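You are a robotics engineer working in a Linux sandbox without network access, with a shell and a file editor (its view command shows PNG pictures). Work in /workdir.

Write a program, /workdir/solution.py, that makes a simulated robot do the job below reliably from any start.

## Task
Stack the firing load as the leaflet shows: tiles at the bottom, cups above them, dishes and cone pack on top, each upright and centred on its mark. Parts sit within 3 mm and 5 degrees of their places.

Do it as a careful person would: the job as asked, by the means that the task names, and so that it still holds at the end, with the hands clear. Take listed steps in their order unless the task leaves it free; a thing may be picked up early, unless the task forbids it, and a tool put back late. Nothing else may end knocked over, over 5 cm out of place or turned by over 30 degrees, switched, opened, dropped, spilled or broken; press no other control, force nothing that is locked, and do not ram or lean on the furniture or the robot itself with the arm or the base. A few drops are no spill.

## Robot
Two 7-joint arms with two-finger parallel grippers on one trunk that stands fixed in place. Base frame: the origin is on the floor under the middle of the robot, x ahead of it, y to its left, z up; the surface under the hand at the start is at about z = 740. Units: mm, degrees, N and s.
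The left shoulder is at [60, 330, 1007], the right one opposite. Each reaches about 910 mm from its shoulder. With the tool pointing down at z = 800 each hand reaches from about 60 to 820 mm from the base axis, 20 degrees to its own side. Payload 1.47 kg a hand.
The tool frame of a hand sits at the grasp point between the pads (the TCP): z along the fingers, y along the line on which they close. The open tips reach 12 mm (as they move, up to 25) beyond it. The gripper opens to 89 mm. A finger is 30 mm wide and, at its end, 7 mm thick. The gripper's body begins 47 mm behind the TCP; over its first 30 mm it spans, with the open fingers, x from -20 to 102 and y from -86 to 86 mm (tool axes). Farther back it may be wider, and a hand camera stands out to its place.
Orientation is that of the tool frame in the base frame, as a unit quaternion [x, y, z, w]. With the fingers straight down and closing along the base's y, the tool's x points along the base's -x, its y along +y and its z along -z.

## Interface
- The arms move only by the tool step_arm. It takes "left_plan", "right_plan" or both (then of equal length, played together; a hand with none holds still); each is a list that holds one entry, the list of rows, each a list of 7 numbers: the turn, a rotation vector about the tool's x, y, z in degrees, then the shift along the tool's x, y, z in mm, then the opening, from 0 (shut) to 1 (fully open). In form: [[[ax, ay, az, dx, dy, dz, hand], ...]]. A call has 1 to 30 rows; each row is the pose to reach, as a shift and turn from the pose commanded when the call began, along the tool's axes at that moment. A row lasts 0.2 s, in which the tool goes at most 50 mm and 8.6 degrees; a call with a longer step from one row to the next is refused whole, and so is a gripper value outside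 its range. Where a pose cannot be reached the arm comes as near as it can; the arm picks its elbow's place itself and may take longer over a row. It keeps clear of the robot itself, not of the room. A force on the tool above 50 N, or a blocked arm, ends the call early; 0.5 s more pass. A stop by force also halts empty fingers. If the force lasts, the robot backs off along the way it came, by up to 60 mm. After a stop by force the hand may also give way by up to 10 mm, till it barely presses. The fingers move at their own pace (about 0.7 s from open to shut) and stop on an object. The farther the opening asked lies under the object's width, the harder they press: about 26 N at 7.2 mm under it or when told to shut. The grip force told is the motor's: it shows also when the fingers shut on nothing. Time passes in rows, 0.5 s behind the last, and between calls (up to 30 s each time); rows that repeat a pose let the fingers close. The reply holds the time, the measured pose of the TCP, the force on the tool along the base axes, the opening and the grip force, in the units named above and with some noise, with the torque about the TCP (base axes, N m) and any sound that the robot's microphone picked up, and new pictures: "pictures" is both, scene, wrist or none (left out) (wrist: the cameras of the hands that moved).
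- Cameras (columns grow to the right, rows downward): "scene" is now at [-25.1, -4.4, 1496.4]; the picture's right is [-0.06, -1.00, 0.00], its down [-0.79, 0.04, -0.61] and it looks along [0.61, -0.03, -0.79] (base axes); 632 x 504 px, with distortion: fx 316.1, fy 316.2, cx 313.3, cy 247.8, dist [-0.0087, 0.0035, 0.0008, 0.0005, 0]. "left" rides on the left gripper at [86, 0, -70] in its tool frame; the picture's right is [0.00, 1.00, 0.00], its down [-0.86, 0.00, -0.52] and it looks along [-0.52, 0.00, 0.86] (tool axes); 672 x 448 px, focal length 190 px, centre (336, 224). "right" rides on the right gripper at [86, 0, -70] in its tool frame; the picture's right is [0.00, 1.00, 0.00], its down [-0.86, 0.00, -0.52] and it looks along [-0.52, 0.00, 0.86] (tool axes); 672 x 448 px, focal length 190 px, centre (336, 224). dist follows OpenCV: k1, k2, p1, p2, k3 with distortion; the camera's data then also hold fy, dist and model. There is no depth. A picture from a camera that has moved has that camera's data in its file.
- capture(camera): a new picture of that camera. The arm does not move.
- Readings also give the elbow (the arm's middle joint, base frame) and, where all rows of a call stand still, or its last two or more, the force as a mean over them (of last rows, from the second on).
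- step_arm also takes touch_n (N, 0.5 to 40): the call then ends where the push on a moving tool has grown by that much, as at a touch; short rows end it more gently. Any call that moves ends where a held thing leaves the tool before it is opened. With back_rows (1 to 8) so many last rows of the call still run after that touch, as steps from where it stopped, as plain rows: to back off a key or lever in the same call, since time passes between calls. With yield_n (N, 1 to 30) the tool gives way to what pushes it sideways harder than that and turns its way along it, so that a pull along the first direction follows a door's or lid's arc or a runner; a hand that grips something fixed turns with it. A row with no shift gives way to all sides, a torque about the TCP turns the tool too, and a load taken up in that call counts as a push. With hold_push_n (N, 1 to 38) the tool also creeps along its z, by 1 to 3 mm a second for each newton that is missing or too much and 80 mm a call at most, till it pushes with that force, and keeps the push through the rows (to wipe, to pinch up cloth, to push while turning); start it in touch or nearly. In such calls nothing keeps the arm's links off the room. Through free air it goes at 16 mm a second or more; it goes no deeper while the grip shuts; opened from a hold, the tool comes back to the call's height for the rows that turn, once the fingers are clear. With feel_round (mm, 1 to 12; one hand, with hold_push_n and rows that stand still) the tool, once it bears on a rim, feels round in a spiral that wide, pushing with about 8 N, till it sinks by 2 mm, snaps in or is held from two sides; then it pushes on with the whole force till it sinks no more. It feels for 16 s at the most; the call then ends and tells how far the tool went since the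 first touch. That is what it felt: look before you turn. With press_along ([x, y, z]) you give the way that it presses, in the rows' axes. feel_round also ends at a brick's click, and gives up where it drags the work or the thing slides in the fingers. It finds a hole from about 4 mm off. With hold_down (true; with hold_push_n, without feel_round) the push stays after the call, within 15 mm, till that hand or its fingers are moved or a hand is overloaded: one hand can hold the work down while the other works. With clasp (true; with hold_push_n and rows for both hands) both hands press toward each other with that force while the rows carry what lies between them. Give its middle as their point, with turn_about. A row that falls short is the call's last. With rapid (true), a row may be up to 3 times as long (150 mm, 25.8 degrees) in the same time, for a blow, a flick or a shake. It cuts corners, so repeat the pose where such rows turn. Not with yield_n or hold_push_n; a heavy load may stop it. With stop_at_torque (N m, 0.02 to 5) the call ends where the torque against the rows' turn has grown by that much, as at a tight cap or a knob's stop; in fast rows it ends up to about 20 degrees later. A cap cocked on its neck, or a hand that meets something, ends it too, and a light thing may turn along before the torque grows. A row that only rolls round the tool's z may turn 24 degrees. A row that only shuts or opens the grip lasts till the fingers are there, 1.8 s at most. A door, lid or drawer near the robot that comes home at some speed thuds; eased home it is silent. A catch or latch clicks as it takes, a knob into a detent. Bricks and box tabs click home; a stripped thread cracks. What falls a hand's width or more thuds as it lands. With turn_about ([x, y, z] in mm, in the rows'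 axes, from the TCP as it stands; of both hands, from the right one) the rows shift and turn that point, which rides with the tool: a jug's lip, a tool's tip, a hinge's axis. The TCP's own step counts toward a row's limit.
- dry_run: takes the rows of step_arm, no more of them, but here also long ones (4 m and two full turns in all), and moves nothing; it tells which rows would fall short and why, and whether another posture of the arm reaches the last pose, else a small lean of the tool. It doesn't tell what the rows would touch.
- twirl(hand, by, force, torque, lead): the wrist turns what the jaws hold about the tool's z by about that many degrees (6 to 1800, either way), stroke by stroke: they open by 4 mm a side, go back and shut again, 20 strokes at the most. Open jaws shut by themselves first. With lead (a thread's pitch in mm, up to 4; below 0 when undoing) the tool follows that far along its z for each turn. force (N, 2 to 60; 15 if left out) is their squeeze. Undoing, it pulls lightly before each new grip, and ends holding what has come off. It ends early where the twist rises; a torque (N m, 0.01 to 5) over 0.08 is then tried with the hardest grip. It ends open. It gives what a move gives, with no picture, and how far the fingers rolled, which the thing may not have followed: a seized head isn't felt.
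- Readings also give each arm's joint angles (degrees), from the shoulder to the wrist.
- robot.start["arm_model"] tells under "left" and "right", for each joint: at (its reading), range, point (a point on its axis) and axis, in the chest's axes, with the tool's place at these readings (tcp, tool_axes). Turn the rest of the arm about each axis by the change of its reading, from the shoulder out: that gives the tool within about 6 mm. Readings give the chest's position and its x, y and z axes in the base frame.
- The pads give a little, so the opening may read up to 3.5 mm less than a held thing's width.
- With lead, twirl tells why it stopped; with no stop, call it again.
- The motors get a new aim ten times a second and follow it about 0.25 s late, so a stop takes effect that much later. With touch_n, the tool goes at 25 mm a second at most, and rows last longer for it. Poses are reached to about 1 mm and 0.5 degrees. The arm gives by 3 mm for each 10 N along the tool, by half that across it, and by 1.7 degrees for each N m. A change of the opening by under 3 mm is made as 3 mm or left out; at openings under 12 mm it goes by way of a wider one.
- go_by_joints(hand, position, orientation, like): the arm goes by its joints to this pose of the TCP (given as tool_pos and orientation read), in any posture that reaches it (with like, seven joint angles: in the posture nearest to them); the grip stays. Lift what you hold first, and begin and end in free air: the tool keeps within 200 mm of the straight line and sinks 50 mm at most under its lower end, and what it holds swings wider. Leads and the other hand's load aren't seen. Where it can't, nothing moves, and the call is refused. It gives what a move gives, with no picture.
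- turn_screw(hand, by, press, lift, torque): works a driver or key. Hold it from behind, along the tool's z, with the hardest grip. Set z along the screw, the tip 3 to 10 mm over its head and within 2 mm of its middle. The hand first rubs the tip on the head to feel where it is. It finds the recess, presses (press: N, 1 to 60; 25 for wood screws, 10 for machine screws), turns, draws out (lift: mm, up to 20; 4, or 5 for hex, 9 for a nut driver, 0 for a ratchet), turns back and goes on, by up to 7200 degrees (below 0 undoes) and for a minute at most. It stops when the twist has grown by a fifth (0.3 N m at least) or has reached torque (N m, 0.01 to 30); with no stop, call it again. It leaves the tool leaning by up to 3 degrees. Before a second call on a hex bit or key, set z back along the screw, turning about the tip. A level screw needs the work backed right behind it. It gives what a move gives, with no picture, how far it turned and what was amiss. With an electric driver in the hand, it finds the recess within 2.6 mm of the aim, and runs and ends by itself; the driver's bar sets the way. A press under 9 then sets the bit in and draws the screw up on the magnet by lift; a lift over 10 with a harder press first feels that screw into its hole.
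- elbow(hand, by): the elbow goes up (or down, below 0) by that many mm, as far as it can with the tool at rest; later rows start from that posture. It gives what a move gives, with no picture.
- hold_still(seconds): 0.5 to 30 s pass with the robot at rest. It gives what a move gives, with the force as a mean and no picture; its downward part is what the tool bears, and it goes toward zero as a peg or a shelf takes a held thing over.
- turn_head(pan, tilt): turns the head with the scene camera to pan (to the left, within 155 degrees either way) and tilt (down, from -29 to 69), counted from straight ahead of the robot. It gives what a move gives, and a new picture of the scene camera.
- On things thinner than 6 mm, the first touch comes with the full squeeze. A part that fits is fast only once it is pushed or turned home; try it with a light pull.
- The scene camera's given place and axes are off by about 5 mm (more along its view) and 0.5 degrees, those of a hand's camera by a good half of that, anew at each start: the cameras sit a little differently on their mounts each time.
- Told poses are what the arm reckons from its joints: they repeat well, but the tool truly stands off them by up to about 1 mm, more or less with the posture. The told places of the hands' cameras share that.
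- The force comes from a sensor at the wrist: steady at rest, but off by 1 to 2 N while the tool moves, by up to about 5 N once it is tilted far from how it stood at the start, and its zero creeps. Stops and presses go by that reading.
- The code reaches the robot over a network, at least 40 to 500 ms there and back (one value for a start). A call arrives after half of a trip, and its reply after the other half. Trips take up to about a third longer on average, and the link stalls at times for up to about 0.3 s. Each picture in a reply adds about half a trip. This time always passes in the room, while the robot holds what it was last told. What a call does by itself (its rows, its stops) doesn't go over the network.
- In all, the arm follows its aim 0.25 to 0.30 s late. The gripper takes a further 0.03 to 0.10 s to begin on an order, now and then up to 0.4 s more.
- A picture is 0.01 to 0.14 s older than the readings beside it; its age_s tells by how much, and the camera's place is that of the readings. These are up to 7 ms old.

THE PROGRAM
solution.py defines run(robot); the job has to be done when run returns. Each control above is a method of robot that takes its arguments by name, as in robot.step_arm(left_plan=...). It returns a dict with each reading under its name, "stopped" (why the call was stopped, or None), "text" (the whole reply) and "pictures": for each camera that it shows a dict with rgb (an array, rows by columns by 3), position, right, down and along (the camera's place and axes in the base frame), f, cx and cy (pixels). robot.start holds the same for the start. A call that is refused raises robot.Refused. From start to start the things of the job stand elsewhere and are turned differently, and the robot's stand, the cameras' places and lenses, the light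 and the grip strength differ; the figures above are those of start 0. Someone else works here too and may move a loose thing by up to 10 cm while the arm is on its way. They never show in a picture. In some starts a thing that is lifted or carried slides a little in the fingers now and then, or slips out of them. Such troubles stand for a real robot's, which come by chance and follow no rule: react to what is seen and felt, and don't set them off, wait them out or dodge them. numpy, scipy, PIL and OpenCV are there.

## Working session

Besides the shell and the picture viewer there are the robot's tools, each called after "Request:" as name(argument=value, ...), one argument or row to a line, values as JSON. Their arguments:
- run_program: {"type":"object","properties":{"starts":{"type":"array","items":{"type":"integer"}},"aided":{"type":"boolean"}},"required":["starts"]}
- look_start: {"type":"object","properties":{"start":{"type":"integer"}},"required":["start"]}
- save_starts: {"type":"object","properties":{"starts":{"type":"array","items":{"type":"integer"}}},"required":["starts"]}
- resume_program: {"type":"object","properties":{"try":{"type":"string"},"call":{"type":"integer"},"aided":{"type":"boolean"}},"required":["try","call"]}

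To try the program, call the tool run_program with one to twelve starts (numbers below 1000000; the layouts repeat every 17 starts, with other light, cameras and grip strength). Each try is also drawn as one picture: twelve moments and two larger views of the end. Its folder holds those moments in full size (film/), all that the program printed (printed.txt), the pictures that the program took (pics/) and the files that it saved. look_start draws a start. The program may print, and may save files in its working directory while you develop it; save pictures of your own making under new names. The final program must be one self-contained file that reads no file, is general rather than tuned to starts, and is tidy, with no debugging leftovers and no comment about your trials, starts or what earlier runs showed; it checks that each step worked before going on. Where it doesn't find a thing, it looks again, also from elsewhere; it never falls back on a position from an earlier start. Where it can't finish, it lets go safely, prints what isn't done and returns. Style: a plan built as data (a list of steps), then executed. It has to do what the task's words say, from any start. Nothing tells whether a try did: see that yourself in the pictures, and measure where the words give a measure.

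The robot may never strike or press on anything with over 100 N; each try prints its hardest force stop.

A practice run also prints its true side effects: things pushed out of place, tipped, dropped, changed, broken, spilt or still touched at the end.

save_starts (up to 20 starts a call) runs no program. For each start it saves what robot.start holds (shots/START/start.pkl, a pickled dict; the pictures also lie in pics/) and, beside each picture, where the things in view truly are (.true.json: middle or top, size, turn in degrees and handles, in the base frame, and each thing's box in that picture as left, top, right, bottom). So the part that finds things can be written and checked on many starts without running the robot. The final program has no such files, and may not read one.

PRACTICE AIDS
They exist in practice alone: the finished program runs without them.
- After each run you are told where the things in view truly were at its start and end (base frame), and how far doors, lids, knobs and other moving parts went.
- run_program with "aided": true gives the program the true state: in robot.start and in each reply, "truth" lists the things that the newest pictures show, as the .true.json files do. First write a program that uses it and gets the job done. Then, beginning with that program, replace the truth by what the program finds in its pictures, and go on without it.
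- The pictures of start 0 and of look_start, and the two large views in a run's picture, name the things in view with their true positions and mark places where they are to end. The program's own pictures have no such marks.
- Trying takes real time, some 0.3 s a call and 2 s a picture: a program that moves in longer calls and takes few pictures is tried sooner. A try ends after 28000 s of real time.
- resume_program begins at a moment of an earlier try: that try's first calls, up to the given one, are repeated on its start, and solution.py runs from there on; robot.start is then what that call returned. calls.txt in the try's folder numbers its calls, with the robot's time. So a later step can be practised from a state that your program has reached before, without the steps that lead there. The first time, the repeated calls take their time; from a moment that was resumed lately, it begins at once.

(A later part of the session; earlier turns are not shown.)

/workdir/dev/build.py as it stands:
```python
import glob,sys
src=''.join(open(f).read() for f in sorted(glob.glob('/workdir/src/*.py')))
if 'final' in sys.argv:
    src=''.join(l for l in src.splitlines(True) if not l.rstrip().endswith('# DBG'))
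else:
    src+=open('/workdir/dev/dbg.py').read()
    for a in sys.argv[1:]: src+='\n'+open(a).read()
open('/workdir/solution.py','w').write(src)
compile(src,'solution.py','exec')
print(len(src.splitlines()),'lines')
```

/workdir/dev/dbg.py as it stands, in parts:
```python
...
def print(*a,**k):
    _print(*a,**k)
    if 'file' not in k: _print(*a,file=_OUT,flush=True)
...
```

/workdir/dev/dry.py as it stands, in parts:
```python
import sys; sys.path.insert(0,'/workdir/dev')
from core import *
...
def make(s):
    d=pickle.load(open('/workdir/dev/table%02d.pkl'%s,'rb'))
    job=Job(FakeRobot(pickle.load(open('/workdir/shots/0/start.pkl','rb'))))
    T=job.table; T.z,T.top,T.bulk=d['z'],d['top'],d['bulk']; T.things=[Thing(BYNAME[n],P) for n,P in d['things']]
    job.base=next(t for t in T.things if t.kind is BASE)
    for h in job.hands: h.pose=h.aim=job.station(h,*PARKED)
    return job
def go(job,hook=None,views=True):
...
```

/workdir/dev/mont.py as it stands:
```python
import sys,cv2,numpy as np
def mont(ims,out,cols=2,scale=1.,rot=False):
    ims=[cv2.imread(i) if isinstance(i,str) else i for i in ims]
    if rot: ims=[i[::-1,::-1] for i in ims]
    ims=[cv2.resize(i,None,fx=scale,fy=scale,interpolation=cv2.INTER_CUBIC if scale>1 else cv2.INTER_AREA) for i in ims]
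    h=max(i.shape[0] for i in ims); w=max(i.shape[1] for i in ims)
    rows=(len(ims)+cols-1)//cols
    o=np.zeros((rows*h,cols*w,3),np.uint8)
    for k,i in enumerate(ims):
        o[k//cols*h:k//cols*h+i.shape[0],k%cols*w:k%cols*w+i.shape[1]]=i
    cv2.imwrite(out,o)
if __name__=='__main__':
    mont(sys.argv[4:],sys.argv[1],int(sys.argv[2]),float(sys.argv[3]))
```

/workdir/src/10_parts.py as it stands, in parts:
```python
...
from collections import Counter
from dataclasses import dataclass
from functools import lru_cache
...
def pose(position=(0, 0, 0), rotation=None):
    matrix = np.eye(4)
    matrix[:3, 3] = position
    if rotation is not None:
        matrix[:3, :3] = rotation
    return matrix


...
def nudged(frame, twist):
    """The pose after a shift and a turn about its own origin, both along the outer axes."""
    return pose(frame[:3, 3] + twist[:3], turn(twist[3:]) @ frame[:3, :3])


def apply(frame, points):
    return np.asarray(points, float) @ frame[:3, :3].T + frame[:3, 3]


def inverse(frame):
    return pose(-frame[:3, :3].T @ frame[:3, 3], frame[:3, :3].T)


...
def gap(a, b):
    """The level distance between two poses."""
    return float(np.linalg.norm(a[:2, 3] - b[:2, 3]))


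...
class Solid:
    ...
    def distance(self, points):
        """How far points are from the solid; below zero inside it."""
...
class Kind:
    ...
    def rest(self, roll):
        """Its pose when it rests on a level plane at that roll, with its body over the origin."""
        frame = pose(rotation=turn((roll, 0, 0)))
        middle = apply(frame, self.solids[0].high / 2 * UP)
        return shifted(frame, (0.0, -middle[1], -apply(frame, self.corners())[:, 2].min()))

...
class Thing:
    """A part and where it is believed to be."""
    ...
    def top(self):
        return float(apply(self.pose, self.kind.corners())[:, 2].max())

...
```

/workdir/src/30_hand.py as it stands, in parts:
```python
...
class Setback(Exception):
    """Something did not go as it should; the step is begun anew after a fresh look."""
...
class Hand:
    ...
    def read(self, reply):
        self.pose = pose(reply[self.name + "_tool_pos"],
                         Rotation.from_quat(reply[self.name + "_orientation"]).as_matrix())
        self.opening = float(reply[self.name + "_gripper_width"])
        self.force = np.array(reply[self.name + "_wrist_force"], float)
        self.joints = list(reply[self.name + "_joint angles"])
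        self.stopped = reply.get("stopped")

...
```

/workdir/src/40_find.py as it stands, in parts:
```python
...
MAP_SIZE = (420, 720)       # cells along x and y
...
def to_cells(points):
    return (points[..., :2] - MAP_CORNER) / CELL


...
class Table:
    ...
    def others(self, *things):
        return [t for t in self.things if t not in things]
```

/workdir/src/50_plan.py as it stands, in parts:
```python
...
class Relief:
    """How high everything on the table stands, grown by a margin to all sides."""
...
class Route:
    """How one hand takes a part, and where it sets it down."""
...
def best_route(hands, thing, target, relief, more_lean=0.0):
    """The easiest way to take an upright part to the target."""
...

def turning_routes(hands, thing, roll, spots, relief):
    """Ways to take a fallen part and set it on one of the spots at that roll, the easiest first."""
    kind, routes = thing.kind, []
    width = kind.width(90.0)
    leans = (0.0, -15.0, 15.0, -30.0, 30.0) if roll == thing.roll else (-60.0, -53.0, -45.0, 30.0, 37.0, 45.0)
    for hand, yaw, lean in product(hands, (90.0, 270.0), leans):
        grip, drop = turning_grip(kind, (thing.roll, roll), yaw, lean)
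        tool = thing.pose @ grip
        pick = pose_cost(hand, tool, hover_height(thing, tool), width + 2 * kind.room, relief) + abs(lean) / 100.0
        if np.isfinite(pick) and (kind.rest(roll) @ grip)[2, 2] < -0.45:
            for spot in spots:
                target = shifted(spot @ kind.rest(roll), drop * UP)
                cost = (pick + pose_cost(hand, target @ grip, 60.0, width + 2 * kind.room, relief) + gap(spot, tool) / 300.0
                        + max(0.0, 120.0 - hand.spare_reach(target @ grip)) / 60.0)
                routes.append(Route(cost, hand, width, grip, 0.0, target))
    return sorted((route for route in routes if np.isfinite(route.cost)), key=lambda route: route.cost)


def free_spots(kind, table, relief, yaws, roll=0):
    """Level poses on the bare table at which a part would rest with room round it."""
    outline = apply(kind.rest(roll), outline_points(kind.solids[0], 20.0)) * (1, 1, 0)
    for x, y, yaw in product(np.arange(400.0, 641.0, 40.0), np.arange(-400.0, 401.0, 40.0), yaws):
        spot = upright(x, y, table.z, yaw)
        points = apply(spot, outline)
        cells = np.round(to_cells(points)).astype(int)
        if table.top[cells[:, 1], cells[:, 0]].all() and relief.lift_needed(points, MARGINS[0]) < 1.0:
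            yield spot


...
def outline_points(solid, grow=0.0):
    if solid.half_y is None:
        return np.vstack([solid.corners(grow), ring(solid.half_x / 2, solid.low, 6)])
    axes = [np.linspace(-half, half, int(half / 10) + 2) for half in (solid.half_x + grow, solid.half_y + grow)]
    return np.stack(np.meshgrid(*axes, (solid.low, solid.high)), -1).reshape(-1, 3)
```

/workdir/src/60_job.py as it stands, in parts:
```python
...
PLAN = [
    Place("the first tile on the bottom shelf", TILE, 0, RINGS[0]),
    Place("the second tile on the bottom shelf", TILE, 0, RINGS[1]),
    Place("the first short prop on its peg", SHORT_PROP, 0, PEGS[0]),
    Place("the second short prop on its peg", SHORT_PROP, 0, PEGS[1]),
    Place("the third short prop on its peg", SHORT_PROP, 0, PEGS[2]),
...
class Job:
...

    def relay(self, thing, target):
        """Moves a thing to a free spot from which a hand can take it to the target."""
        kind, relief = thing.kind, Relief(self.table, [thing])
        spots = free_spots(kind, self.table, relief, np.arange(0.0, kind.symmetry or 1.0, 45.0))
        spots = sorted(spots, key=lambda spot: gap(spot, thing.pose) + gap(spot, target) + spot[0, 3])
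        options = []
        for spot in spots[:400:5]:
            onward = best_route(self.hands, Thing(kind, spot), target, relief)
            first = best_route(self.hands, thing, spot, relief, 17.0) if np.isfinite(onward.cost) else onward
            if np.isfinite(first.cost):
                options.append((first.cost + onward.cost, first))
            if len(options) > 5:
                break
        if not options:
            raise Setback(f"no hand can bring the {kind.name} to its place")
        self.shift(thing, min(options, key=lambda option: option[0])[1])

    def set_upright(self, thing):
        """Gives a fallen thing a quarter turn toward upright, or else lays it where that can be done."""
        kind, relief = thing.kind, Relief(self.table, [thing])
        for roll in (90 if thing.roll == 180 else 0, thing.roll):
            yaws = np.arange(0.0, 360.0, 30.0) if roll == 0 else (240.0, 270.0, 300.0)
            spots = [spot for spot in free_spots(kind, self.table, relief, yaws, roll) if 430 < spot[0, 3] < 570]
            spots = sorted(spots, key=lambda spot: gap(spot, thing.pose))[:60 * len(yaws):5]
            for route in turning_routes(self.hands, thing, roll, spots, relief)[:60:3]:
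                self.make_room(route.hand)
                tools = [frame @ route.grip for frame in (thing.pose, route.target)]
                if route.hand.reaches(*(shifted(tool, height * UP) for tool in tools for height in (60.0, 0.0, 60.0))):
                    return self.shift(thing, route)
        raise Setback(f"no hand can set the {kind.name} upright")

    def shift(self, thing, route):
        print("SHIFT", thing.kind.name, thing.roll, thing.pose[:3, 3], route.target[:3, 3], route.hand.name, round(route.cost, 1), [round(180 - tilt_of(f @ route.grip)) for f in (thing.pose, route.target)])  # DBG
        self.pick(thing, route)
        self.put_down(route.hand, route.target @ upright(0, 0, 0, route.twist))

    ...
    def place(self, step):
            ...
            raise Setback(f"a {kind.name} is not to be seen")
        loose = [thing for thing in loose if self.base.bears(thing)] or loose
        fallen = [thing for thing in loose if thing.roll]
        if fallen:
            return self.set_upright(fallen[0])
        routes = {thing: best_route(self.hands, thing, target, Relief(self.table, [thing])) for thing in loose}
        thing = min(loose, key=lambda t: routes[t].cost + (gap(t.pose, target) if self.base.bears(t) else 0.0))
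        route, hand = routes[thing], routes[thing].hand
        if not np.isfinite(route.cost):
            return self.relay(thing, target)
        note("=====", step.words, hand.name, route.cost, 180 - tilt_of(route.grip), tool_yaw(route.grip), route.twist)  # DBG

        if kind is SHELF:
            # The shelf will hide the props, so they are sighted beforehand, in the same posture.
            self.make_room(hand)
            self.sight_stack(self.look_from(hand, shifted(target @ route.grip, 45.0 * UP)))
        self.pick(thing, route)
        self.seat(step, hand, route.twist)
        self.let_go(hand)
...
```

```bash
cd /workdir && cat > dev/ed.py <<'EOF'
def sub(f,a,b,n=1):
    s=open(f).read(); assert s.count(a)>=1,(f,a); assert n==0 or s.count(a)==n,(f,a,s.count(a)); open(f,'w').write(s.replace(a,b))
def cut(f,a,b,new=''):
    s=open(f).read(); i=s.index(a); j=s.index(b,i); open(f,'w').write(s[:i]+new+s[j:])
EOF
python3 - <<'EOF'
import sys; sys.path.insert(0,'dev')
from ed import *
f='src/60_job.py'
cut(f,"    def relay(self","    def set_upright")
sub(f,"""        if not np.isfinite(route.cost):
            return self.relay(thing, target)
""","""        if route.cost > AWKWARD:
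            relay = relay_route(self.hands, thing, target, Relief(self.table, [thing]))
            if relay.cost + 2.0 < route.cost:
                return self.shift(thing, relay)
        if not np.isfinite(route.cost):
            raise Setback(f"no hand can bring the {kind.name} to its place")
""")
sub(f,"AIMED = ","AWKWARD = 4.5                 # the cost of a route above which a move in two stages is considered\nAIMED = ")
sub(f,"free_spots(kind, self.table, relief, yaws, roll)","free_spots(kind, relief, yaws, roll)")
f='src/50_plan.py'
sub(f,"def turning_routes(",'''def relay_route(hands, thing, target, relief):
    """The easiest way to a free spot from which a hand can take the part on to the target.
    Its cost is that of both moves."""
    kind, routes = thing.kind, []
    spots = free_spots(kind, relief, np.arange(0.0, kind.symmetry or 1.0, 45.0))
    for spot in sorted(spots, key=lambda spot: gap(spot, thing.pose) + gap(spot, target) + spot[0, 3])[:400:5]:
        onward = best_route(hands, Thing(kind, spot), target, relief)
        first = best_route(hands, thing, spot, relief, 17.0) if np.isfinite(onward.cost) else onward
        if np.isfinite(first.cost):
            routes.append(replace(first, cost=first.cost + onward.cost))
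        if len(routes) > 5:
            break
    return min(routes, key=lambda route: route.cost, default=Route())


def turning_routes(''')
sub(f,"def free_spots(kind, table, relief, yaws, roll=0):","def free_spots(kind, relief, yaws, roll=0):")
sub(f,"""    outline = apply(kind.rest(roll), outline_points(kind.solids[0], 20.0)) * (1, 1, 0)
""","""    table, outline = relief.table, apply(kind.rest(roll), outline_points(kind.solids[0], 20.0)) * (1, 1, 0)
""")
sub('src/10_parts.py',"from dataclasses import dataclass","from dataclasses import dataclass, replace")
EOF
cat > dev/drymove.py <<'EOF'
import sys; sys.path.insert(0,'/workdir/dev')
from dry import *
import dry,io,contextlib
seed=int(sys.argv[1]); N=int(sys.argv[2])
def dist(a,b):
    pa=apply(a.pose,outline_points(a.kind.solids[0])); 
    l=apply(inverse(b.pose),pa); l[:,2]=1
    return b.kind.solids[0].distance(l).min()
for k in range(N):
    rng=np.random.default_rng(seed*1000+k); s=int(rng.integers(1,17)); job=make(s)
    steps=[x for x in PLAN if isinstance(x,Place)]; st=steps[rng.integers(len(steps))]; info=[]
    def hook(job,step):
        if step is st and not info:
            loose=[t for t in job.table.others(*job.stacked) if t.kind is step.kind]; t=loose[rng.integers(len(loose))]
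            for _ in range(200):
                a=rng.uniform(0,6.283); r=rng.uniform(40,100)
                n=Thing(t.kind,nudged(t.pose,np.array([r*np.cos(a),r*np.sin(a),0,0,0,rng.uniform(-25,25)])))
                c=np.round(to_cells(apply(n.pose,outline_points(t.kind.solids[0],8)))).astype(int)
                if (c>=0).all() and (c<MAP_SIZE).all() and job.table.top[c[:,1],c[:,0]].all() and all(dist(n,o)>10 and dist(o,n)>10 for o in job.table.others(t)):
                    t.pose=n.pose; break
            info.append((t.kind.name,t.pose[:2,3].round()))
    f=io.StringIO()
    with contextlib.redirect_stdout(f): out=go(job,hook,False)
    txt=f.getvalue().strip()
    worst=max(out,key=lambda o:float(o[1:].split('/')[0]))
    if txt or float(worst[1:].split('/')[0])>5: print(seed,k,'layout',s,info,worst,txt.replace('\n',' | ')[:420],flush=True)
EOF
export OMP_NUM_THREADS=1; timeout 560 python3 dev/drymove.py 1 60 > dev/d0.txt 2>&1 & timeout 560 python3 dev/drymove.py 2 60 > dev/d1.txt 2>&1; wait; cat dev/d0.txt dev/d1.txt
```

```text
1 0 layout 4 [('cup', array([ 404., -169.]))] l1.2/0/h79 SHIFT slotted shelf 0 [ 684.57 -183.15  740.15] [560.   -80.   740.15] right 1.0 [0, 0]
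1 16 layout 11 [('short prop', array([557., 283.]))] l1.5/0/h143 SHIFT cone pack 0 [431.97 -41.2  740.45] [400.     0.   740.45] left 2.6 [8, 8]
1 31 layout 15 [('tall prop', array([839.,  84.]))] r3.7/24/h93 SHIFT tall prop 0 [838.92  83.6  740.03] [640.   120.   740.03] left 10.4 [42, 42]
1 35 layout 4 [('short prop', array([422., 319.]))] l1.2/0/h79 SHIFT slotted shelf 0 [ 684.57 -183.15  740.15] [560.   -80.   740.15] right 1.0 [0, 0]
1 42 layout 13 [('slotted shelf', array([693., 315.]))] r5.2/8/h148 
1 43 layout 11 [('short prop', array([388., 131.]))] l1.5/0/h143 SHIFT cone pack 0 [431.97 -41.2  740.45] [400.     0.   740.45] left 2.6 [8, 8]
1 51 layout 2 [('slotted shelf', array([ 728., -206.]))] l1.8/20/h182 SHIFT slotted shelf 0 [ 728.09 -205.92  741.02] [ 520.   -120.    741.02] right 1.1 [0, 0]
1 52 layout 11 [('short prop', array([486.,  40.]))] l1.5/0/h143 SHIFT cone pack 0 [431.97 -41.2  740.45] [400.     0.   740.45] left 2.6 [8, 8]
1 56 layout 11 [('dish', array([ 423., -374.]))] l1.5/0/h143 SHIFT cone pack 0 [431.97 -41.2  740.45] [400.     0.   740.45] left 2.6 [8, 8]
1 59 layout 11 [('cup', array([ 476., -126.]))] l1.5/0/h143 SHIFT cone pack 0 [431.97 -41.2  740.45] [400.     0.   740.45] left 2.6 [8, 8]
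2 0 layout 4 [('tall prop', array([570., 371.]))] l1.2/0/h79 SHIFT slotted shelf 0 [ 684.57 -183.15  740.15] [560.   -80.   740.15] right 1.0 [0, 0]
2 3 layout 13 [('short prop', array([578., 248.]))] r5.2/8/h148 
2 8 layout 11 [('dish', array([ 527., -271.]))] l1.5/0/h143 SHIFT cone pack 0 [431.97 -41.2  740.45] [400.     0.   740.45] left 2.6 [8, 8]
2 10 layout 13 [('short prop', array([448., 214.]))] r5.2/8/h148 
2 15 layout 13 [('cup', array([ 598., -173.]))] r5.2/8/h148 
2 16 layout 4 [('dish', array([ 481., -188.]))] l1.2/0/h79 SHIFT slotted shelf 0 [ 684.57 -183.15  740.15] [560.   -80.   740.15] right 1.0 [0, 0]
2 21 layout 13 [('slotted shelf', array([ 869., -363.]))] l3.4/0/h105 SETBACK the top shelf on the tall props no hand can bring the slotted shelf to its place
2 24 layout 4 [('tall prop', array([513., 416.]))] l1.2/0/h79 SHIFT slotted shelf 0 [ 684.57 -183.15  740.15] [560.   -80.   740.15] right 1.0 [0, 0]
2 27 layout 11 [('tile', array([ 413., -301.]))] l1.5/0/h143 SHIFT cone pack 0 [431.97 -41.2  740.45] [400.     0.   740.45] left 2.6 [8, 8]
2 49 layout 2 [('slotted shelf', array([ 726., -154.]))] l1.8/20/h182 SHIFT slotted shelf 0 [ 725.66 -154.04  741.02] [ 560.   -120.    741.02] right 1.5 [0, 0]
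2 52 layout 4 [('slotted shelf', array([ 739., -179.]))] l1.2/0/h79 SHIFT slotted shelf 0 [ 739.34 -178.6   740.15] [480.   -80.   740.15] right 1.5 [0, 0]
2 54 layout 11 [('cup', array([ 587., -134.]))] l1.5/0/h143 SHIFT cone pack 0 [431.97 -41.2  740.45] [400.     0.   740.45] left 2.6 [8, 8]
2 57 layout 11 [('dish', array([ 471., -344.]))] l1.5/0/h143 SHIFT cone pack 0 [431.97 -41.2  740.45] [400.     0.   740.45] left 2.6 [8, 8]
```

```bash
cd /workdir && python3 dev/build.py && python3 -m pyflakes solution.py 2>&1 | head
```

```text
1898 lines
python3.13: No module named pyflakes
```

Request:
run_program(
  starts=[46,37,43],
  aided=true,
)

```text
start 46: the program ran to its end; ended at 769 s after 372 calls; force stops 0; side effects: none; picture: runs/016_start46/film.png
truly, at the start (base frame, mm): bottom kiln shelf middle [612.0, 9.0, 750.0], turned -98.0 degrees; unfired pink tile middle [528.0, -306.0, 744.0], turned 5.0 degrees; unfired pink tile middle [440.0, -297.0, 744.0], turned -31.0 degrees; short kiln prop middle [416.0, 127.0, 761.0], turned 105.0 degrees; short kiln prop middle [427.0, 220.0, 761.0], turned -145.0 degrees; short kiln prop middle [537.0, 367.0, 761.0], turned -93.0 degrees; slotted kiln shelf middle [631.0, 252.0, 745.0], turned -8.0 degrees; unfired teal cup middle [609.0, -240.0, 762.0], turned -104.0 degrees; unfired teal cup middle [522.0, -172.0, 762.0], turned -119.0 degrees; tall kiln prop middle [410.0, 280.0, 776.0], turned 5.0 degrees; tall kiln prop middle [475.0, -77.0, 776.0], turned -172.0 degrees; tall kiln prop middle [452.0, -13.0, 776.0], turned -26.0 degrees; slotted kiln shelf middle [704.0, -401.0, 745.0], turned -85.0 degrees; unfired yellow dish middle [400.0, -465.0, 750.0], turned -108.0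 degrees; unfired yellow dish middle [535.0, -443.0, 750.0], turned 19.0 degrees; cone pack middle [426.0, -187.0, 758.0], turned 154.0 degrees
truly, at the end (base frame, mm): bottom kiln shelf middle [612.0, 9.0, 750.0], turned -98.0 degrees; unfired pink tile middle [604.0, -50.0, 758.0], turned -8.0 degrees; short kiln prop middle [656.0, -76.0, 775.0], turned 72.0 degrees; short kiln prop middle [559.0, 16.0, 775.0], turned -101.0 degrees; slotted kiln shelf middle [612.0, 9.0, 851.0], turned -98.0 degrees; unfired teal cup middle [604.0, -49.0, 812.0], turned -97.0 degrees; tall kiln prop middle [677.0, 79.0, 826.0], turned -3.0 degrees; tall kiln prop middle [655.0, -76.0, 826.0], turned -165.0 degrees; tall kiln prop middle [559.0, 16.0, 826.0], turned -19.0 degrees; slotted kiln shelf middle [612.0, 9.0, 785.0], turned -98.0 degrees; unfired yellow dish middle [604.0, -50.0, 866.0], turned -86.0 degrees; unfired yellow dish middle [621.0, 67.0, 866.0], turned 25.0 degrees; cone pack middle [665.0, 1.0, 874.0], turned -98.0 degrees; corner button middle [579.0, 522.0, 749.0], turned -90.0 degrees; corner button middle [639.0, 522.0, 749.0], turned -90.0 degrees; grooved post middle [481.0, -740.0, 804.0], turned -90.0 degrees
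again the second tile on the bottom shelf True
slid short prop [0.  0.  2.5] [0. 0. 0.]
slid cup [  0.    0.  -18.6] [0. 0. 0.]
again the first cup on the middle shelf True
again the first cup on the middle shelf True
again the second cup on the middle shelf True
again the cone pack on the top shelf True
again the first dish on the top shelf True
The firing load is stacked.
cpu 52 pictures 123

start 37: the program ran to its end; ended at 669 s after 355 calls; force stops 0; side effects: none; picture: runs/016_start37/film.png
truly, at the start (base frame, mm): bottom kiln shelf middle [640.0, -93.0, 750.0], turned -91.0 degrees; unfired pink tile middle [483.0, -241.0, 744.0], turned 88.0 degrees; unfired pink tile middle [448.0, -311.0, 744.0], turned -96.0 degrees; short kiln prop middle [459.0, -100.0, 761.0], turned 117.0 degrees; short kiln prop middle [522.0, 213.0, 761.0], turned 75.0 degrees; short kiln prop middle [542.0, 136.0, 761.0], turned 125.0 degrees; slotted kiln shelf middle [712.0, 210.0, 745.0], turned -76.0 degrees; unfired teal cup middle [520.0, -154.0, 762.0], turned -80.0 degrees; unfired teal cup middle [569.0, -298.0, 762.0], turned -110.0 degrees; tall kiln prop middle [513.0, 321.0, 776.0], turned 166.0 degrees; tall kiln prop middle [474.0, 136.0, 776.0], turned -24.0 degrees; tall kiln prop middle [510.0, -37.0, 776.0], turned -25.0 degrees; slotted kiln shelf middle [702.0, -314.0, 745.0], turned -99.0 degrees; unfired yellow dish middle [492.0, -422.0, 750.0], turned -85.0 degrees; unfired yellow dish middle [576.0, -392.0, 750.0], turned -90.0 degrees; cone pack middle [527.0, 77.0, 758.0], turned 8.0 degrees
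truly, at the end (base frame, mm): bottom kiln shelf middle [640.0, -92.0, 750.0], turned -91.0 degrees; unfired pink tile middle [642.0, -34.0, 758.0], turned 89.0 degrees; unfired pink tile middle [639.0, -152.0, 758.0], turned -92.0 degrees; short kiln prop middle [587.0, -91.0, 775.0], turned 60.0 degrees; short kiln prop middle [693.0, -172.0, 775.0], turned 168.0 degrees; slotted kiln shelf middle [641.0, -92.0, 851.0], turned -92.0 degrees; unfired teal cup middle [643.0, -33.0, 812.0], turned -85.0 degrees; unfired teal cup middle [639.0, -150.0, 812.0], turned -113.0 degrees; tall kiln prop middle [587.0, -90.0, 826.0], turned 165.0 degrees; tall kiln prop middle [693.0, -171.0, 826.0], turned -28.0 degrees; tall kiln prop middle [697.0, -15.0, 826.0], turned -28.0 degrees; slotted kiln shelf middle [641.0, -92.0, 785.0], turned -92.0 degrees; unfired yellow dish middle [643.0, -33.0, 866.0], turned -86.0 degrees; unfired yellow dish middle [640.0, -151.0, 866.0], turned -76.0 degrees; cone pack middle [694.0, -94.0, 874.0], turned -92.0 degrees; corner button middle [629.0, 472.0, 749.0], turned -90.0 degrees
again the second tile on the bottom shelf True
again the second tile on the bottom shelf True
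slid tall prop [ 0.   0.  -1.9] [0. 0. 0.]
slid tall prop [ 0.   0.  -3.5] [0. 0. 0.]
again the cone pack on the top shelf True
again the first dish on the top shelf True
The firing load is stacked.
cpu 53 pictures 121

start 43: the program ran to its end; ended at 1072 s after 516 calls; force stops 0; side effects: none; picture: runs/016_start43/film.png
truly, at the start (base frame, mm): bottom kiln shelf middle [594.0, 67.0, 750.0], turned -174.0 degrees; unfired pink tile middle [420.0, -177.0, 744.0], turned 47.0 degrees; unfired pink tile middle [408.0, -265.0, 744.0], turned 43.0 degrees; short kiln prop middle [643.0, -107.0, 761.0], turned 106.0 degrees; short kiln prop middle [530.0, 203.0, 761.0], turned -147.0 degrees; short kiln prop middle [406.0, 171.0, 761.0], turned 32.0 degrees; slotted kiln shelf middle [651.0, 306.0, 745.0], turned 91.0 degrees; unfired teal cup middle [529.0, -152.0, 762.0], turned -120.0 degrees; unfired teal cup middle [545.0, -275.0, 762.0], turned -127.0 degrees; tall kiln prop middle [619.0, -53.0, 776.0], turned -10.0 degrees; tall kiln prop middle [472.0, -74.0, 776.0], turned -57.0 degrees; tall kiln prop middle [456.0, 118.0, 776.0], turned 76.0 degrees; slotted kiln shelf middle [679.0, -286.0, 745.0], turned 88.0 degrees; unfired yellow dish middle [407.0, -427.0, 750.0], turned 88.0 degrees; unfired yellow dish middle [497.0, -401.0, 750.0], turned 52.0 degrees; cone pack middle [391.0, -40.0, 758.0], turned 9.0 degrees
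truly, at the end (base frame, mm): bottom kiln shelf middle [594.0, 67.0, 750.0], turned -174.0 degrees; unfired pink tile middle [536.0, 61.0, 758.0], turned 96.0 degrees; short kiln prop middle [677.0, 20.0, 775.0], turned -142.0 degrees; short kiln prop middle [522.0, 4.0, 775.0], turned 37.0 degrees; slotted kiln shelf middle [594.0, 66.0, 851.0], turned -174.0 degrees; unfired teal cup middle [653.0, 73.0, 812.0], turned -115.0 degrees; unfired teal cup middle [536.0, 60.0, 812.0], turned -121.0 degrees; tall kiln prop middle [676.0, 20.0, 826.0], turned -4.0 degrees; tall kiln prop middle [522.0, 4.0, 826.0], turned -51.0 degrees; tall kiln prop middle [588.0, 120.0, 826.0], turned 82.0 degrees; slotted kiln shelf middle [594.0, 66.0, 785.0], turned -174.0 degrees; unfired yellow dish middle [652.0, 71.0, 866.0], turned 77.0 degrees; unfired yellow dish middle [536.0, 59.0, 866.0], turned 43.0 degrees; cone pack middle [599.0, 13.0, 874.0], turned -174.0 degrees; corner button middle [579.0, 522.0, 749.0], turned -90.0 degrees; corner button middle [639.0, 522.0, 749.0], turned -90.0 degrees
again the second tile on the bottom shelf True
At the cone pack on the top shelf: the cone pack has shifted in the fingers.
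At the cone pack on the top shelf: the cone pack has shifted in the fingers.
slid cone pack [0.  0.  2.7] [0. 0. 0.]
MISHELD cone pack pic 130 hold [-0.5  1.1  3.4] 1 -174.0
MISHELD cone pack pic 131 hold [-1.   0.7  3.7] 1 -174.0
MISHELD cone pack pic 132 hold [-0.7  1.1  3.3] 0 -174.0
At the cone pack on the top shelf: the cone pack does not go down to its seat.
slid cone pack [ 0.   0.  -2.5] [0. 0. 0.]
slid cone pack [0.  0.  3.6] [0. 0. 0.]
MISHELD cone pack pic 158 hold [-0.9  0.4  3.4] 0 -174.0
slid cone pack [ 0.   0.  -7.7] [0. 0. 0.]
MISHELD cone pack pic 159 hold [-1.5  1.  -3.9] 0 -174.0
again the cone pack on the top shelf True
The firing load is stacked.
cpu 80 pictures 179
```

```bash
cd /workdir && grep -n "cone pack" runs/016_start43/notes.txt | grep -v candidate | cut -c1-230; grep -A1 "^hold cone" runs/016_start43/notes.txt | grep snap; cat dev/snaps.py
```

```text
392:===== the cone pack on the top shelf right 0.56 0.00 0.00 0.00
393:measure cone pack [391.01 -39.96 740.51] 10.40 moved [0.08 0.02 0.09] 0.96 0.96 | true [391.0, -40.0, 758.0] yaw 9.0 tilt 0 d [-0.  -0.  -0.5]
395:measure cone pack [390.78 -39.86 740.58] 10.12 moved [-0.23  0.1   0.08] 0.91 0.96 | true [391.0, -40.0, 758.0] yaw 9.0 tilt 0 d [ 0.2 -0.1 -0.6]
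398:measure cone pack [391.04 -40.87 740.6 ] 10.26 moved [ 0.2  -0.71  0.01] 0.98 0.39 | true [392.0, -40.0, 758.0] yaw 11.0 tilt 0 d [ 1.   0.8 -0.6]
401:hold cone pack [0.   0.   2.27] [0. 0. 0.] 0.32 0.39 18.00 | true [597.0, 11.0, 897.0] yaw -174.0 tilt 0 d [-1.  -1.3 -2.7]
403:At the cone pack on the top shelf: the cone pack has shifted in the fingers.
414:===== the cone pack on the top shelf right 0.56 0.00 0.00 0.00
415:measure cone pack [390.64 -39.37 740.56] 9.90 moved [-0.4   0.29  0.15] 0.78 0.96 | true [392.0, -39.0, 758.0] yaw 10.0 tilt 0 d [ 1.4  0.4 -0.6]
417:measure cone pack [390.45 -39.57 740.66] 10.61 moved [-0.18 -0.2   0.1 ] 0.81 0.96 | true [392.0, -39.0, 758.0] yaw 10.0 tilt 0 d [ 1.5  0.6 -0.7]
420:measure cone pack [390.55 -40.42 740.68] 8.69 moved [ 0.09 -0.83  0.02] 0.96 0.41 | true [392.0, -39.0, 758.0] yaw 10.0 tilt 0 d [ 1.5  1.4 -0.7]
423:hold cone pack [0.   0.   3.41] [0. 0. 0.] 0.30 0.41 18.00 | true [597.0, 11.0, 896.0] yaw -173.0 tilt 0 d [-2.2 -1.1 -4.2]
425:At the cone pack on the top shelf: the cone pack has shifted in the fingers.
436:===== the cone pack on the top shelf right 0.56 0.00 0.00 0.00
437:measure cone pack [391.71 -38.8  740.51] 9.51 moved [-0.03  0.45  0.09] 0.91 0.96 | true [392.0, -39.0, 758.0] yaw 10.0 tilt 0 d [ 0.3 -0.2 -0.5]
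439:measure cone pack [391.29 -38.7  740.6 ] 10.44 moved [-0.43  0.11  0.09] 0.87 0.96 | true [392.0, -39.0, 758.0] yaw 10.0 tilt 0 d [ 0.7 -0.3 -0.6]
442:measure cone pack [391.51 -39.65 740.66] 9.38 moved [ 0.18 -0.67  0.07] 0.99 0.39 | true [392.0, -39.0, 758.0] yaw 10.0 tilt 0 d [ 0.4  0.7 -0.7]
445:hold cone pack [0.   0.   2.74] [0. 0. 0.] 0.41 0.39 18.00 | true [598.0, 11.0, 896.0] yaw -174.0 tilt 1 d [-0.4 -1.2 -3.4]
447:slid cone pack [0.  0.  2.7] [0. 0. 0.]
448:MISHELD cone pack pic 130 hold [-0.5  1.1  3.4] 1 -174.0
451:hold cone pack [ 0.    0.   -0.67] [0. 0. 0.] 0.47 0.39 18.00 | true [597.0, 11.0, 876.0] yaw -174.0 tilt 1 d [-0.9 -0.8 -3. ]
453:MISHELD cone pack pic 131 hold [-1.   0.7  3.7] 1 -174.0
458:hold cone pack [ 0.    0.   -0.13] [0. 0. 0.] 0.41 0.39 18.00 | true [597.0, 12.0, 874.0] yaw -174.0 tilt 0 d [-0.5 -1.2 -3.2]
460:MISHELD cone pack pic 132 hold [-0.7  1.1  3.3] 0 -174.0
463:hold cone pack [ 0.    0.   -0.13] [0. 0. 0.] 0.36 0.39 18.00 | true [597.0, 13.0, 874.0] yaw -174.0 tilt 0 d [-0.9 -0.6 -3.2]
465:At the cone pack on the top shelf: the cone pack does not go down to its seat.
468:hold cone pack [ 0.    0.   -2.53] [0. 0. 0.] 0.99 0.39 18.00 | true [392.0, -39.0, 758.0] yaw 10.0 tilt 0 d [ 0.5  0.3 -0.8]
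470:slid cone pack [ 0.   0.  -2.5] [0. 0. 0.]
477:===== the cone pack on the top shelf right 0.56 0.00 0.00 0.00
478:measure cone pack [391.41 -38.81 740.5 ] 11.41 moved [-0.52 -0.54  0.09] 0.83 0.98 | true [392.0, -39.0, 758.0] yaw 10.0 tilt 0 d [ 0.6 -0.2 -0.5]
480:measure cone pack [391.19 -38.67 740.51] 10.39 moved [-0.23  0.15  0.01] 0.91 0.96 | true [392.0, -39.0, 758.0] yaw 10.0 tilt 0 d [ 0.8 -0.3 -0.5]
483:measure cone pack [391.41 -39.23 740.55] 10.34 moved [ 0.28 -0.82  0.04] 0.97 0.39 | true [392.0, -38.0, 758.0] yaw 11.0 tilt 0 d [ 0.6  1.3 -0.5]
486:hold cone pack [0.   0.   3.64] [0. 0. 0.] 0.35 0.41 18.00 | true [598.0, 12.0, 897.0] yaw -174.0 tilt 0 d [-0.8 -0.5 -3.4]
488:slid cone pack [0.  0.  3.6] [0. 0. 0.]
489:MISHELD cone pack pic 158 hold [-0.9  0.4  3.4] 0 -174.0
492:hold cone pack [ 0.    0.   -7.69] [0. 0. 0.] 0.43 0.41 18.00 | true [596.0, 11.0, 876.0] yaw -174.0 tilt 0 d [-1.4 -1.2  3.9]
494:slid cone pack [ 0.   0.  -7.7] [0. 0. 0.]
495:MISHELD cone pack pic 159 hold [-1.5  1.  -3.9] 0 -174.0
502:measure cone pack [596.36  10.91 856.73] -174.21 moved [-1.65 -1.63  0.  ] 0.75 0.36 | true [597.0, 12.0, 874.0] yaw -174.0 tilt 0 d [ 0.6  1.1 -0.7]
504:  misfit the cone pack on the top shelf 2.29 0.30
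505:again the cone pack on the top shelf True
510:measure cone pack [598.17  12.03 856.65] -174.28 moved [ 0.01 -0.08  0.  ] 0.72 0.36 | true [599.0, 13.0, 874.0] yaw -174.0 tilt 0 d [ 0.8  1.  -0.7]
512:  misfit the cone pack on the top shelf 0.23 0.22
515:measure cone pack [597.98  12.56 856.86] -173.93 moved [ 0.18 -0.12  0.  ] 0.99 0.96 | true [599.0, 13.0, 874.0] yaw -174.0 tilt 0 d [ 1.   0.4 -0.9]
517:placed the cone pack on the top shelf true [ 1.2  0.3 -0.9] 0
518:  misfit the cone pack on the top shelf 0.22 0.62
581:measure cone pack [598.86  12.63 856.58] -173.67 moved [-0.11  0.22  0.  ] 0.78 1.73 | true [599.0, 13.0, 874.0] yaw -174.0 tilt 0 d [ 0.1  0.4 -0.6]
587:  misfit the cone pack on the top shelf 0.13 0.85
   snap 131 pic 98
   snap 136 pic 114
   snap 141 pic 130
   snap 143 pic 131
   snap 145 pic 132
   snap 146 pic 133
   snap 147 pic 134
   snap 152 pic 158
   snap 154 pic 159
import sys,pickle,cv2; sys.path.insert(0,'/workdir/dev')
from mont import mont
d=pickle.load(open(sys.argv[1]+'/log.pkl','rb'))
ims=[]
for a in sys.argv[2:]:
    if a[0]=='p': ims.append(cv2.imdecode(d['log'][int(a[1:])]['png'],1)[::-1,::-1,::-1])
    elif '-' in a: ims+=[cv2.imdecode(s,1) for s in d['snaps'][int(a.split('-')[0]):int(a.split('-')[1])+1]]
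    else: ims.append(cv2.imdecode(d['snaps'][int(a)],1))
mont(ims,'/workdir/dev/a.png',min(len(ims),2 if sys.argv[2][0]=='p' else 6),1)
```

```bash
cd /workdir && python3 dev/snaps.py runs/016_start43 128-131 141 143 145 147 152 154 158 160
```

```text
(no output)
```

View /workdir/dev/a.png

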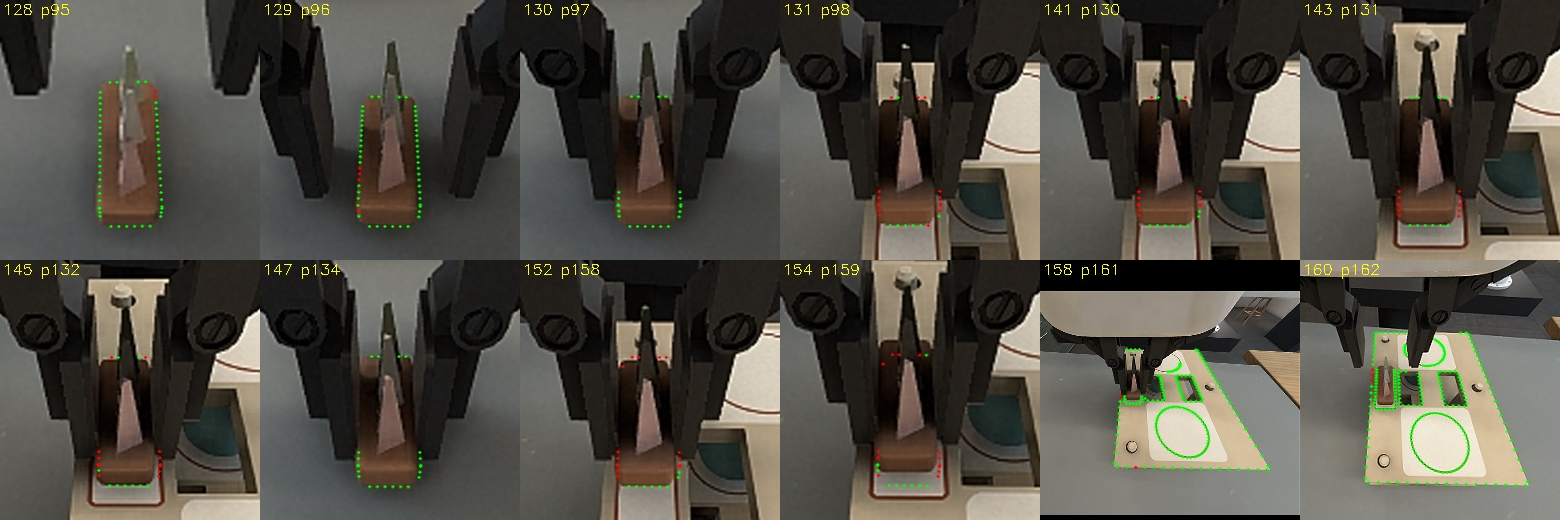

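```bash
cd /workdir && grep -h "^hold .*prop\|^hold slot" runs/016_start*/notes.txt | sed 's/| true.*tilt/ /' | awk '{printf "%s\n",$0}' | cut -c1-130 | head -70; grep -h "^down" runs/016_start*/notes.txt | cut -c1-80 | awk '{printf "%s | ", $0; if (NR%3==0) print ""}'
```

```text
hold short prop [0.   0.   0.06] [0. 0. 0.] 0.70 0.57 23.50   0 d [-0.8 -0.5 -0.7]
hold short prop [ 0.    0.   -0.12] [0. 0. 0.] 0.70 0.58 23.50   0 d [-1.  -0.5 -0.3]
hold short prop [0.   0.   0.83] [0. 0. 0.] 0.63 0.58 23.50   0 d [-0.8 -0.9 -0.7]
hold short prop [0.   0.   0.82] [0. 0. 0.] 0.63 0.58 23.50   0 d [-0.2 -0.9 -1.2]
hold short prop [ 0.    0.   -0.12] [0. 0. 0.] 0.80 0.56 23.50   0 d [ 0.4 -0.6 -0.2]
hold short prop [ 0.    0.   -0.03] [0. 0. 0.] 0.78 0.55 23.50   0 d [ 0.5 -0.4 -0.4]
hold slotted shelf [ 0.12 -0.32  0.33] [-0.   -0.24 -0.  ] 0.94 0.72 24.10   0 d [-0.8 -0.3 -0.8]
hold slotted shelf [-0.09  0.1   0.13] [-0.   -0.24 -0.  ] 0.95 0.72 24.10   0 d [-0.9  0.4 -0.9]
hold tall prop [ 0.    0.   -1.92] [0. 0. 0.] 0.78 0.57 23.50   0 d [-0.7 -0.8  0.4]
hold tall prop [0.   0.   0.37] [0. 0. 0.] 0.72 0.56 23.50   0 d [-0.6 -1.  -0.5]
hold tall prop [ 0.    0.   -3.52] [0. 0. 0.] 0.75 0.57 23.50   0 d [-1.1 -1.5  0.3]
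hold tall prop [0.   0.   0.62] [0. 0. 0.] 0.59 0.56 23.50   0 d [-1.  -1.4 -0.8]
hold tall prop [ 0.    0.   -0.06] [0. 0. 0.] 0.68 0.52 23.50   0 d [-0.2 -0.6 -0.7]
hold tall prop [ 0.    0.   -0.05] [0. 0. 0.] 0.78 0.53 23.50   0 d [ 0.  -0.2 -0.1]
hold slotted shelf [ 0.01 -0.18 -0.22] [ 0.    0.33 -0.  ] 0.99 0.66 24.10   0 d [ 0.9 -0.3 -1.2]
hold slotted shelf [-0.   -0.49  0.29] [ 0.    0.33 -0.  ] 0.98 0.66 24.10   0 d [ 1.1 -0.2 -1.3]
hold short prop [ 0.   0.  -0.5] [0. 0. 0.] 0.80 0.60 24.00   0 d [ 0.2 -0.1  0.4]
hold short prop [ 0.    0.   -0.02] [0. 0. 0.] 0.92 0.60 24.00   0 d [0.2 0.7 0.3]
hold short prop [0.   0.   0.01] [0. 0. 0.] 0.92 0.58 23.60   0 d [ 0.1  0.4 -0. ]
hold short prop [0.   0.   0.06] [0. 0. 0.] 0.90 0.58 23.60   0 d [-0.1  0.4  0. ]
hold short prop [ 0.    0.   -0.73] [0. 0. 0.] 0.59 0.64 24.00   0 d [-0.  -1.3  0.8]
hold short prop [ 0.    0.   -0.76] [0. 0. 0.] 0.61 0.64 24.00   0 d [-0.2 -1.   0.5]
hold slotted shelf [-0.87  0.79 -0.12] [-0.   -0.13 -0.  ] 0.94 0.72 24.00   0 d [ 0.1 -0.3 -0.4]
hold slotted shelf [-0.86  0.43  0.08] [-0.   -0.11 -0.  ] 0.93 0.72 24.00   0 d [ 0.7 -0.3 -1. ]
hold tall prop [0.   0.   0.24] [0. 0. 0.] 0.80 0.54 23.60   0 d [-0.3  0.4 -0.1]
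hold tall prop [0.   0.   0.45] [0. 0. 0.] 0.79 0.54 23.60   0 d [ 0.4  0.9 -1.1]
hold tall prop [ 0.    0.   -0.26] [0. 0. 0.] 0.84 0.51 23.60   0 d [ 0.4 -0.  -0.3]
hold tall prop [ 0.    0.   -0.23] [0. 0. 0.] 0.89 0.51 23.60   0 d [0.2 0.2 0.1]
hold tall prop [0.   0.   0.18] [0. 0. 0.] 0.81 0.55 24.00   0 d [-0.9 -0.3 -0.3]
hold tall prop [0.   0.   0.07] [0. 0. 0.] 0.82 0.55 24.00   0 d [-0.7  0.2 -0.3]
hold slotted shelf [-0.13 -0.81 -0.24] [-0.  -0.1  0. ] 0.95 0.72 24.00   0 d [ 0.3  0.4 -0.3]
hold slotted shelf [ 0.05 -1.07  0.05] [-0.   -0.11  0.  ] 0.94 0.72 24.00   0 d [ 0.2  0.7 -1.1]
hold short prop [0.   0.   0.01] [0. 0. 0.] 0.67 0.61 24.00   0 d [-1.4 -0.7  0.6]
hold short prop [0.   0.   0.55] [0. 0. 0.] 0.71 0.60 24.00   0 d [-0.3 -0.5  0.7]
hold short prop [0.   0.   1.47] [0. 0. 0.] 0.76 0.55 23.60   0 d [ 0.1 -0.2 -1.5]
hold short prop [0.   0.   2.52] [0. 0. 0.] 0.76 0.55 23.60   0 d [ 0.3 -0.4 -1.9]
hold short prop [ 0.    0.   -0.01] [0. 0. 0.] 0.90 0.60 24.00   0 d [-0.2 -0.5  0.1]
hold short prop [ 0.    0.   -0.14] [0. 0. 0.] 0.91 0.60 24.00   0 d [-0.3 -0.5  0.4]
hold slotted shelf [0.29 0.43 0.41] [-0.    0.09  0.  ] 0.94 0.72 24.00   0 d [-0.5 -0.3 -1.3]
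hold slotted shelf [0.47 0.04 0.12] [-0.    0.11  0.  ] 0.96 0.72 24.00   0 d [-1.2  0.3 -1. ]
hold tall prop [ 0.   0.  -0.1] [0. 0. 0.] 0.89 0.53 23.60   0 d [-1.6 -0.9  0.7]
hold tall prop [ 0.    0.   -0.16] [0. 0. 0.] 0.85 0.54 23.60   0 d [-0.8 -0.6  1.1]
hold tall prop [ 0.    0.   -0.07] [0. 0. 0.] 0.87 0.51 23.60   0 d [-0.3  0.2 -0.1]
hold tall prop [0.   0.   0.26] [0. 0. 0.] 0.84 0.51 23.60   0 d [-0.7 -0.3 -0.4]
hold tall prop [ 0.    0.   -0.28] [0. 0. 0.] 0.87 0.52 23.60   0 d [-1.4 -0.7  0.3]
hold tall prop [ 0.    0.   -0.37] [0. 0. 0.] 0.85 0.52 23.60   0 d [-1.1 -0.2  0.7]
hold slotted shelf [-0.07  0.66  0.54] [ 0.   -0.07 -0.  ] 0.92 0.73 24.00   0 d [-0.3 -1.3 -0. ]
hold slotted shelf [-0.42  0.06  0.48] [ 0.   -0.11 -0.  ] 0.94 0.72 24.00   0 d [-0.7 -0.9  0.4]
down 3.00 [-0.38  0.28  0.21] [-0.4  0.5  0. ] | down 3.00 [0.46 0.59 0.36] [-0.2  0.3  0.7] | down 3.00 [-0.17  0.65 -0.  ] [-0.4  0.5  0.1] | 
down 3.00 [-0.  -0.4  0. ] [-0.1  0.2 -0.4] | down 3.00 [-0.12  0.39 -0.22] [-0.2 -0.2  0.5] | down 3.00 [ 0.23  0.88 -0.54] [0.1 0.5 0.4] | 
down 3.00 [ 0.32 -0.22  0.29] [ 0.1 -0.2  0.2] | down 3.00 [0.74 0.74 0.47] [-0.1  0.4 -2.7] | down 3.00 [ 0.26 -0.09  0.62] [0.5 0.2 0.5] | 
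down 3.00 [-0.25  0.35  0.29] [-0.2  0.6  0. ] | down 3.00 [-0.08  0.2  -0.53] [0.1 0.5 0.4] | down 3.00 [ 0.66  0.64 -0.74] [-0.2  0.1  0.3] | 
down 3.00 [ 0.21 -0.21 -0.04] [0.2 0.3 1.1] | down 3.00 [ 0.69 -0.19 -0.48] [-0.1  0.2 -1.7] | down 3.00 [0.53 0.09 0.54] [-0.2  0.3  1. ] | 
down 3.00 [ 0.01 -0.19 -0.3 ] [-0.1  0.4  0.8] | down 3.00 [ 0.24 -0.14  0.65] [0.2 0.2 0.5] | down 3.00 [0.29 0.5  0.  ] [-0.5  0.6  0.3] | 
down 3.00 [ 0.49 -0.05  0.6 ] [-0.3  0.2  0.5] | down 3.00 [ 0.3  -0.4  -0.14] [0.2 0.4 0.9] | down 3.00 [0.2  0.7  0.21] [ 0.2 -0.1  0.5] | 
down 3.00 [ 0.45 -0.03  0.1 ] [0.  0.  0.4] | down 3.00 [ 0.14 -0.33  0.13] [-0.4  0.3  0.5] | down 3.00 [-0.02 -0.22 -0.31] [-0.2  0.3  1.5] | 
down 3.00 [ 0.26  0.47 -0.18] [0.3 0.1 1. ] | down 3.00 [ 0.04 -0.25  0.55] [ 1.  -0.2 -2.4] | down 3.00 [ 0.34 -0.07  0.67] [0.2 0.4 0.8] | 
down 3.00 [ 0.29 -0.39  0.75] [ 0.5 -0.2  0.6] | down 3.00 [-0.15 -0.32 -0.53] [0.  0.3 1.1] | down 3.00 [ 0.3  -0.02 -0.71] [ 0.1 -0.2  0.9] | 
down 3.00 [ 0.28  0.14 -0.75] [ 0.1 -0.1  0.6] | down 3.00 [-0.09  0.03  0.54] [ 0.3 -0.4 -3.8] | down 3.00 [-0.01  0.61 -0.  ] [ 0.4 -0.3  0.4] | 
down 3.00 [ 0.44  0.9  -0.1 ] [0.3 0.1 0.3] | down 3.00 [-0.39  0.69  2.71] [0.6 0.1 1.2] | down 8.00 [0.01 1.09 2.71] [0.4 0.3 0.4] | 
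down 3.00 [-0.13  0.39  2.64] [0.4 0.3 0.8] | down 3.00 [-0.13  0.08 -4.43] [0.  0.  0.7] | down 3.00 [ 0.01 -0.23  0.2 ] [ 0.2 -0.3  0.7] | 
down 3.00 [0.32 0.22 0.17] [0.6 0.2 0.4] | down 3.00 [ 0.51 -0.15  0.42] [0.6 0.2 0.4] | down 3.00 [ 0.36  0.28 -0.48] [ 0.   0.1 -0.2] | 
down 3.00 [0.38 0.31 0.03] [ 0.2 -0.5  0.2] | down 3.00 [-0.29 -0.02 -0.1 ] [0.  0.1 0.3] | down 3.00 [ 0.4  -0.35 -0.37] [-0.5 -0.1  0.3] | 
down 3.00 [-0.15 -0.02  1.44] [-0.4  0.2 -0.1] | down 3.00 [ 0.32 -0.39  0.04] [-0.2  0.3  0.3] | down 3.00 [ 0.72 -0.18  1.07] [ 0.5  0.1 -2.6] | 
down 3.00 [0.21 0.23 0.71] [-0.3 -0.4  0.2] | down 3.00 [ 0.66 -0.53  0.1 ] [-0.4 -0.2  0.1] | down 3.00 [ 0.4  -0.21 -0.2 ] [-0.3 -0.1  0.2] | 
down 3.00 [0.3  0.22 0.64] [ 0.  -0.3  0.4] | down 3.00 [-0.5   0.25  0.1 ] [ 0.  -0.8  0.2] | down 3.00 [ 0.3  -0.19 -0.14] [-0.1 -0.1  0.4] | 
down 3.00 [0.05 0.32 0.08] [ 0.2 -0.6  0.4] | down 3.00 [ 0.18 -0.3  -0.15] [-0.3 -0.3  0.6] | down 3.00 [ 0.08 -0.27 -0.33] [ 0.1 -0.2 -2.6] | 
down 3.00 [ 0.44 -0.58  1.14] [-0.2  0.4  0.3] | down 3.00 [0.15 0.01 0.1 ] [-0.1  0.2  0.5] | down 3.00 [ 0.47 -0.01  0.02] [-0.6 -1.2  1. ] | 
down 3.00 [ 0.19  0.31 -0.1 ] [-0.1 -0.9  0.6] | down 3.00 [-0.1   0.27  0.91] [-0.1 -0.8  0.4] | 
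```

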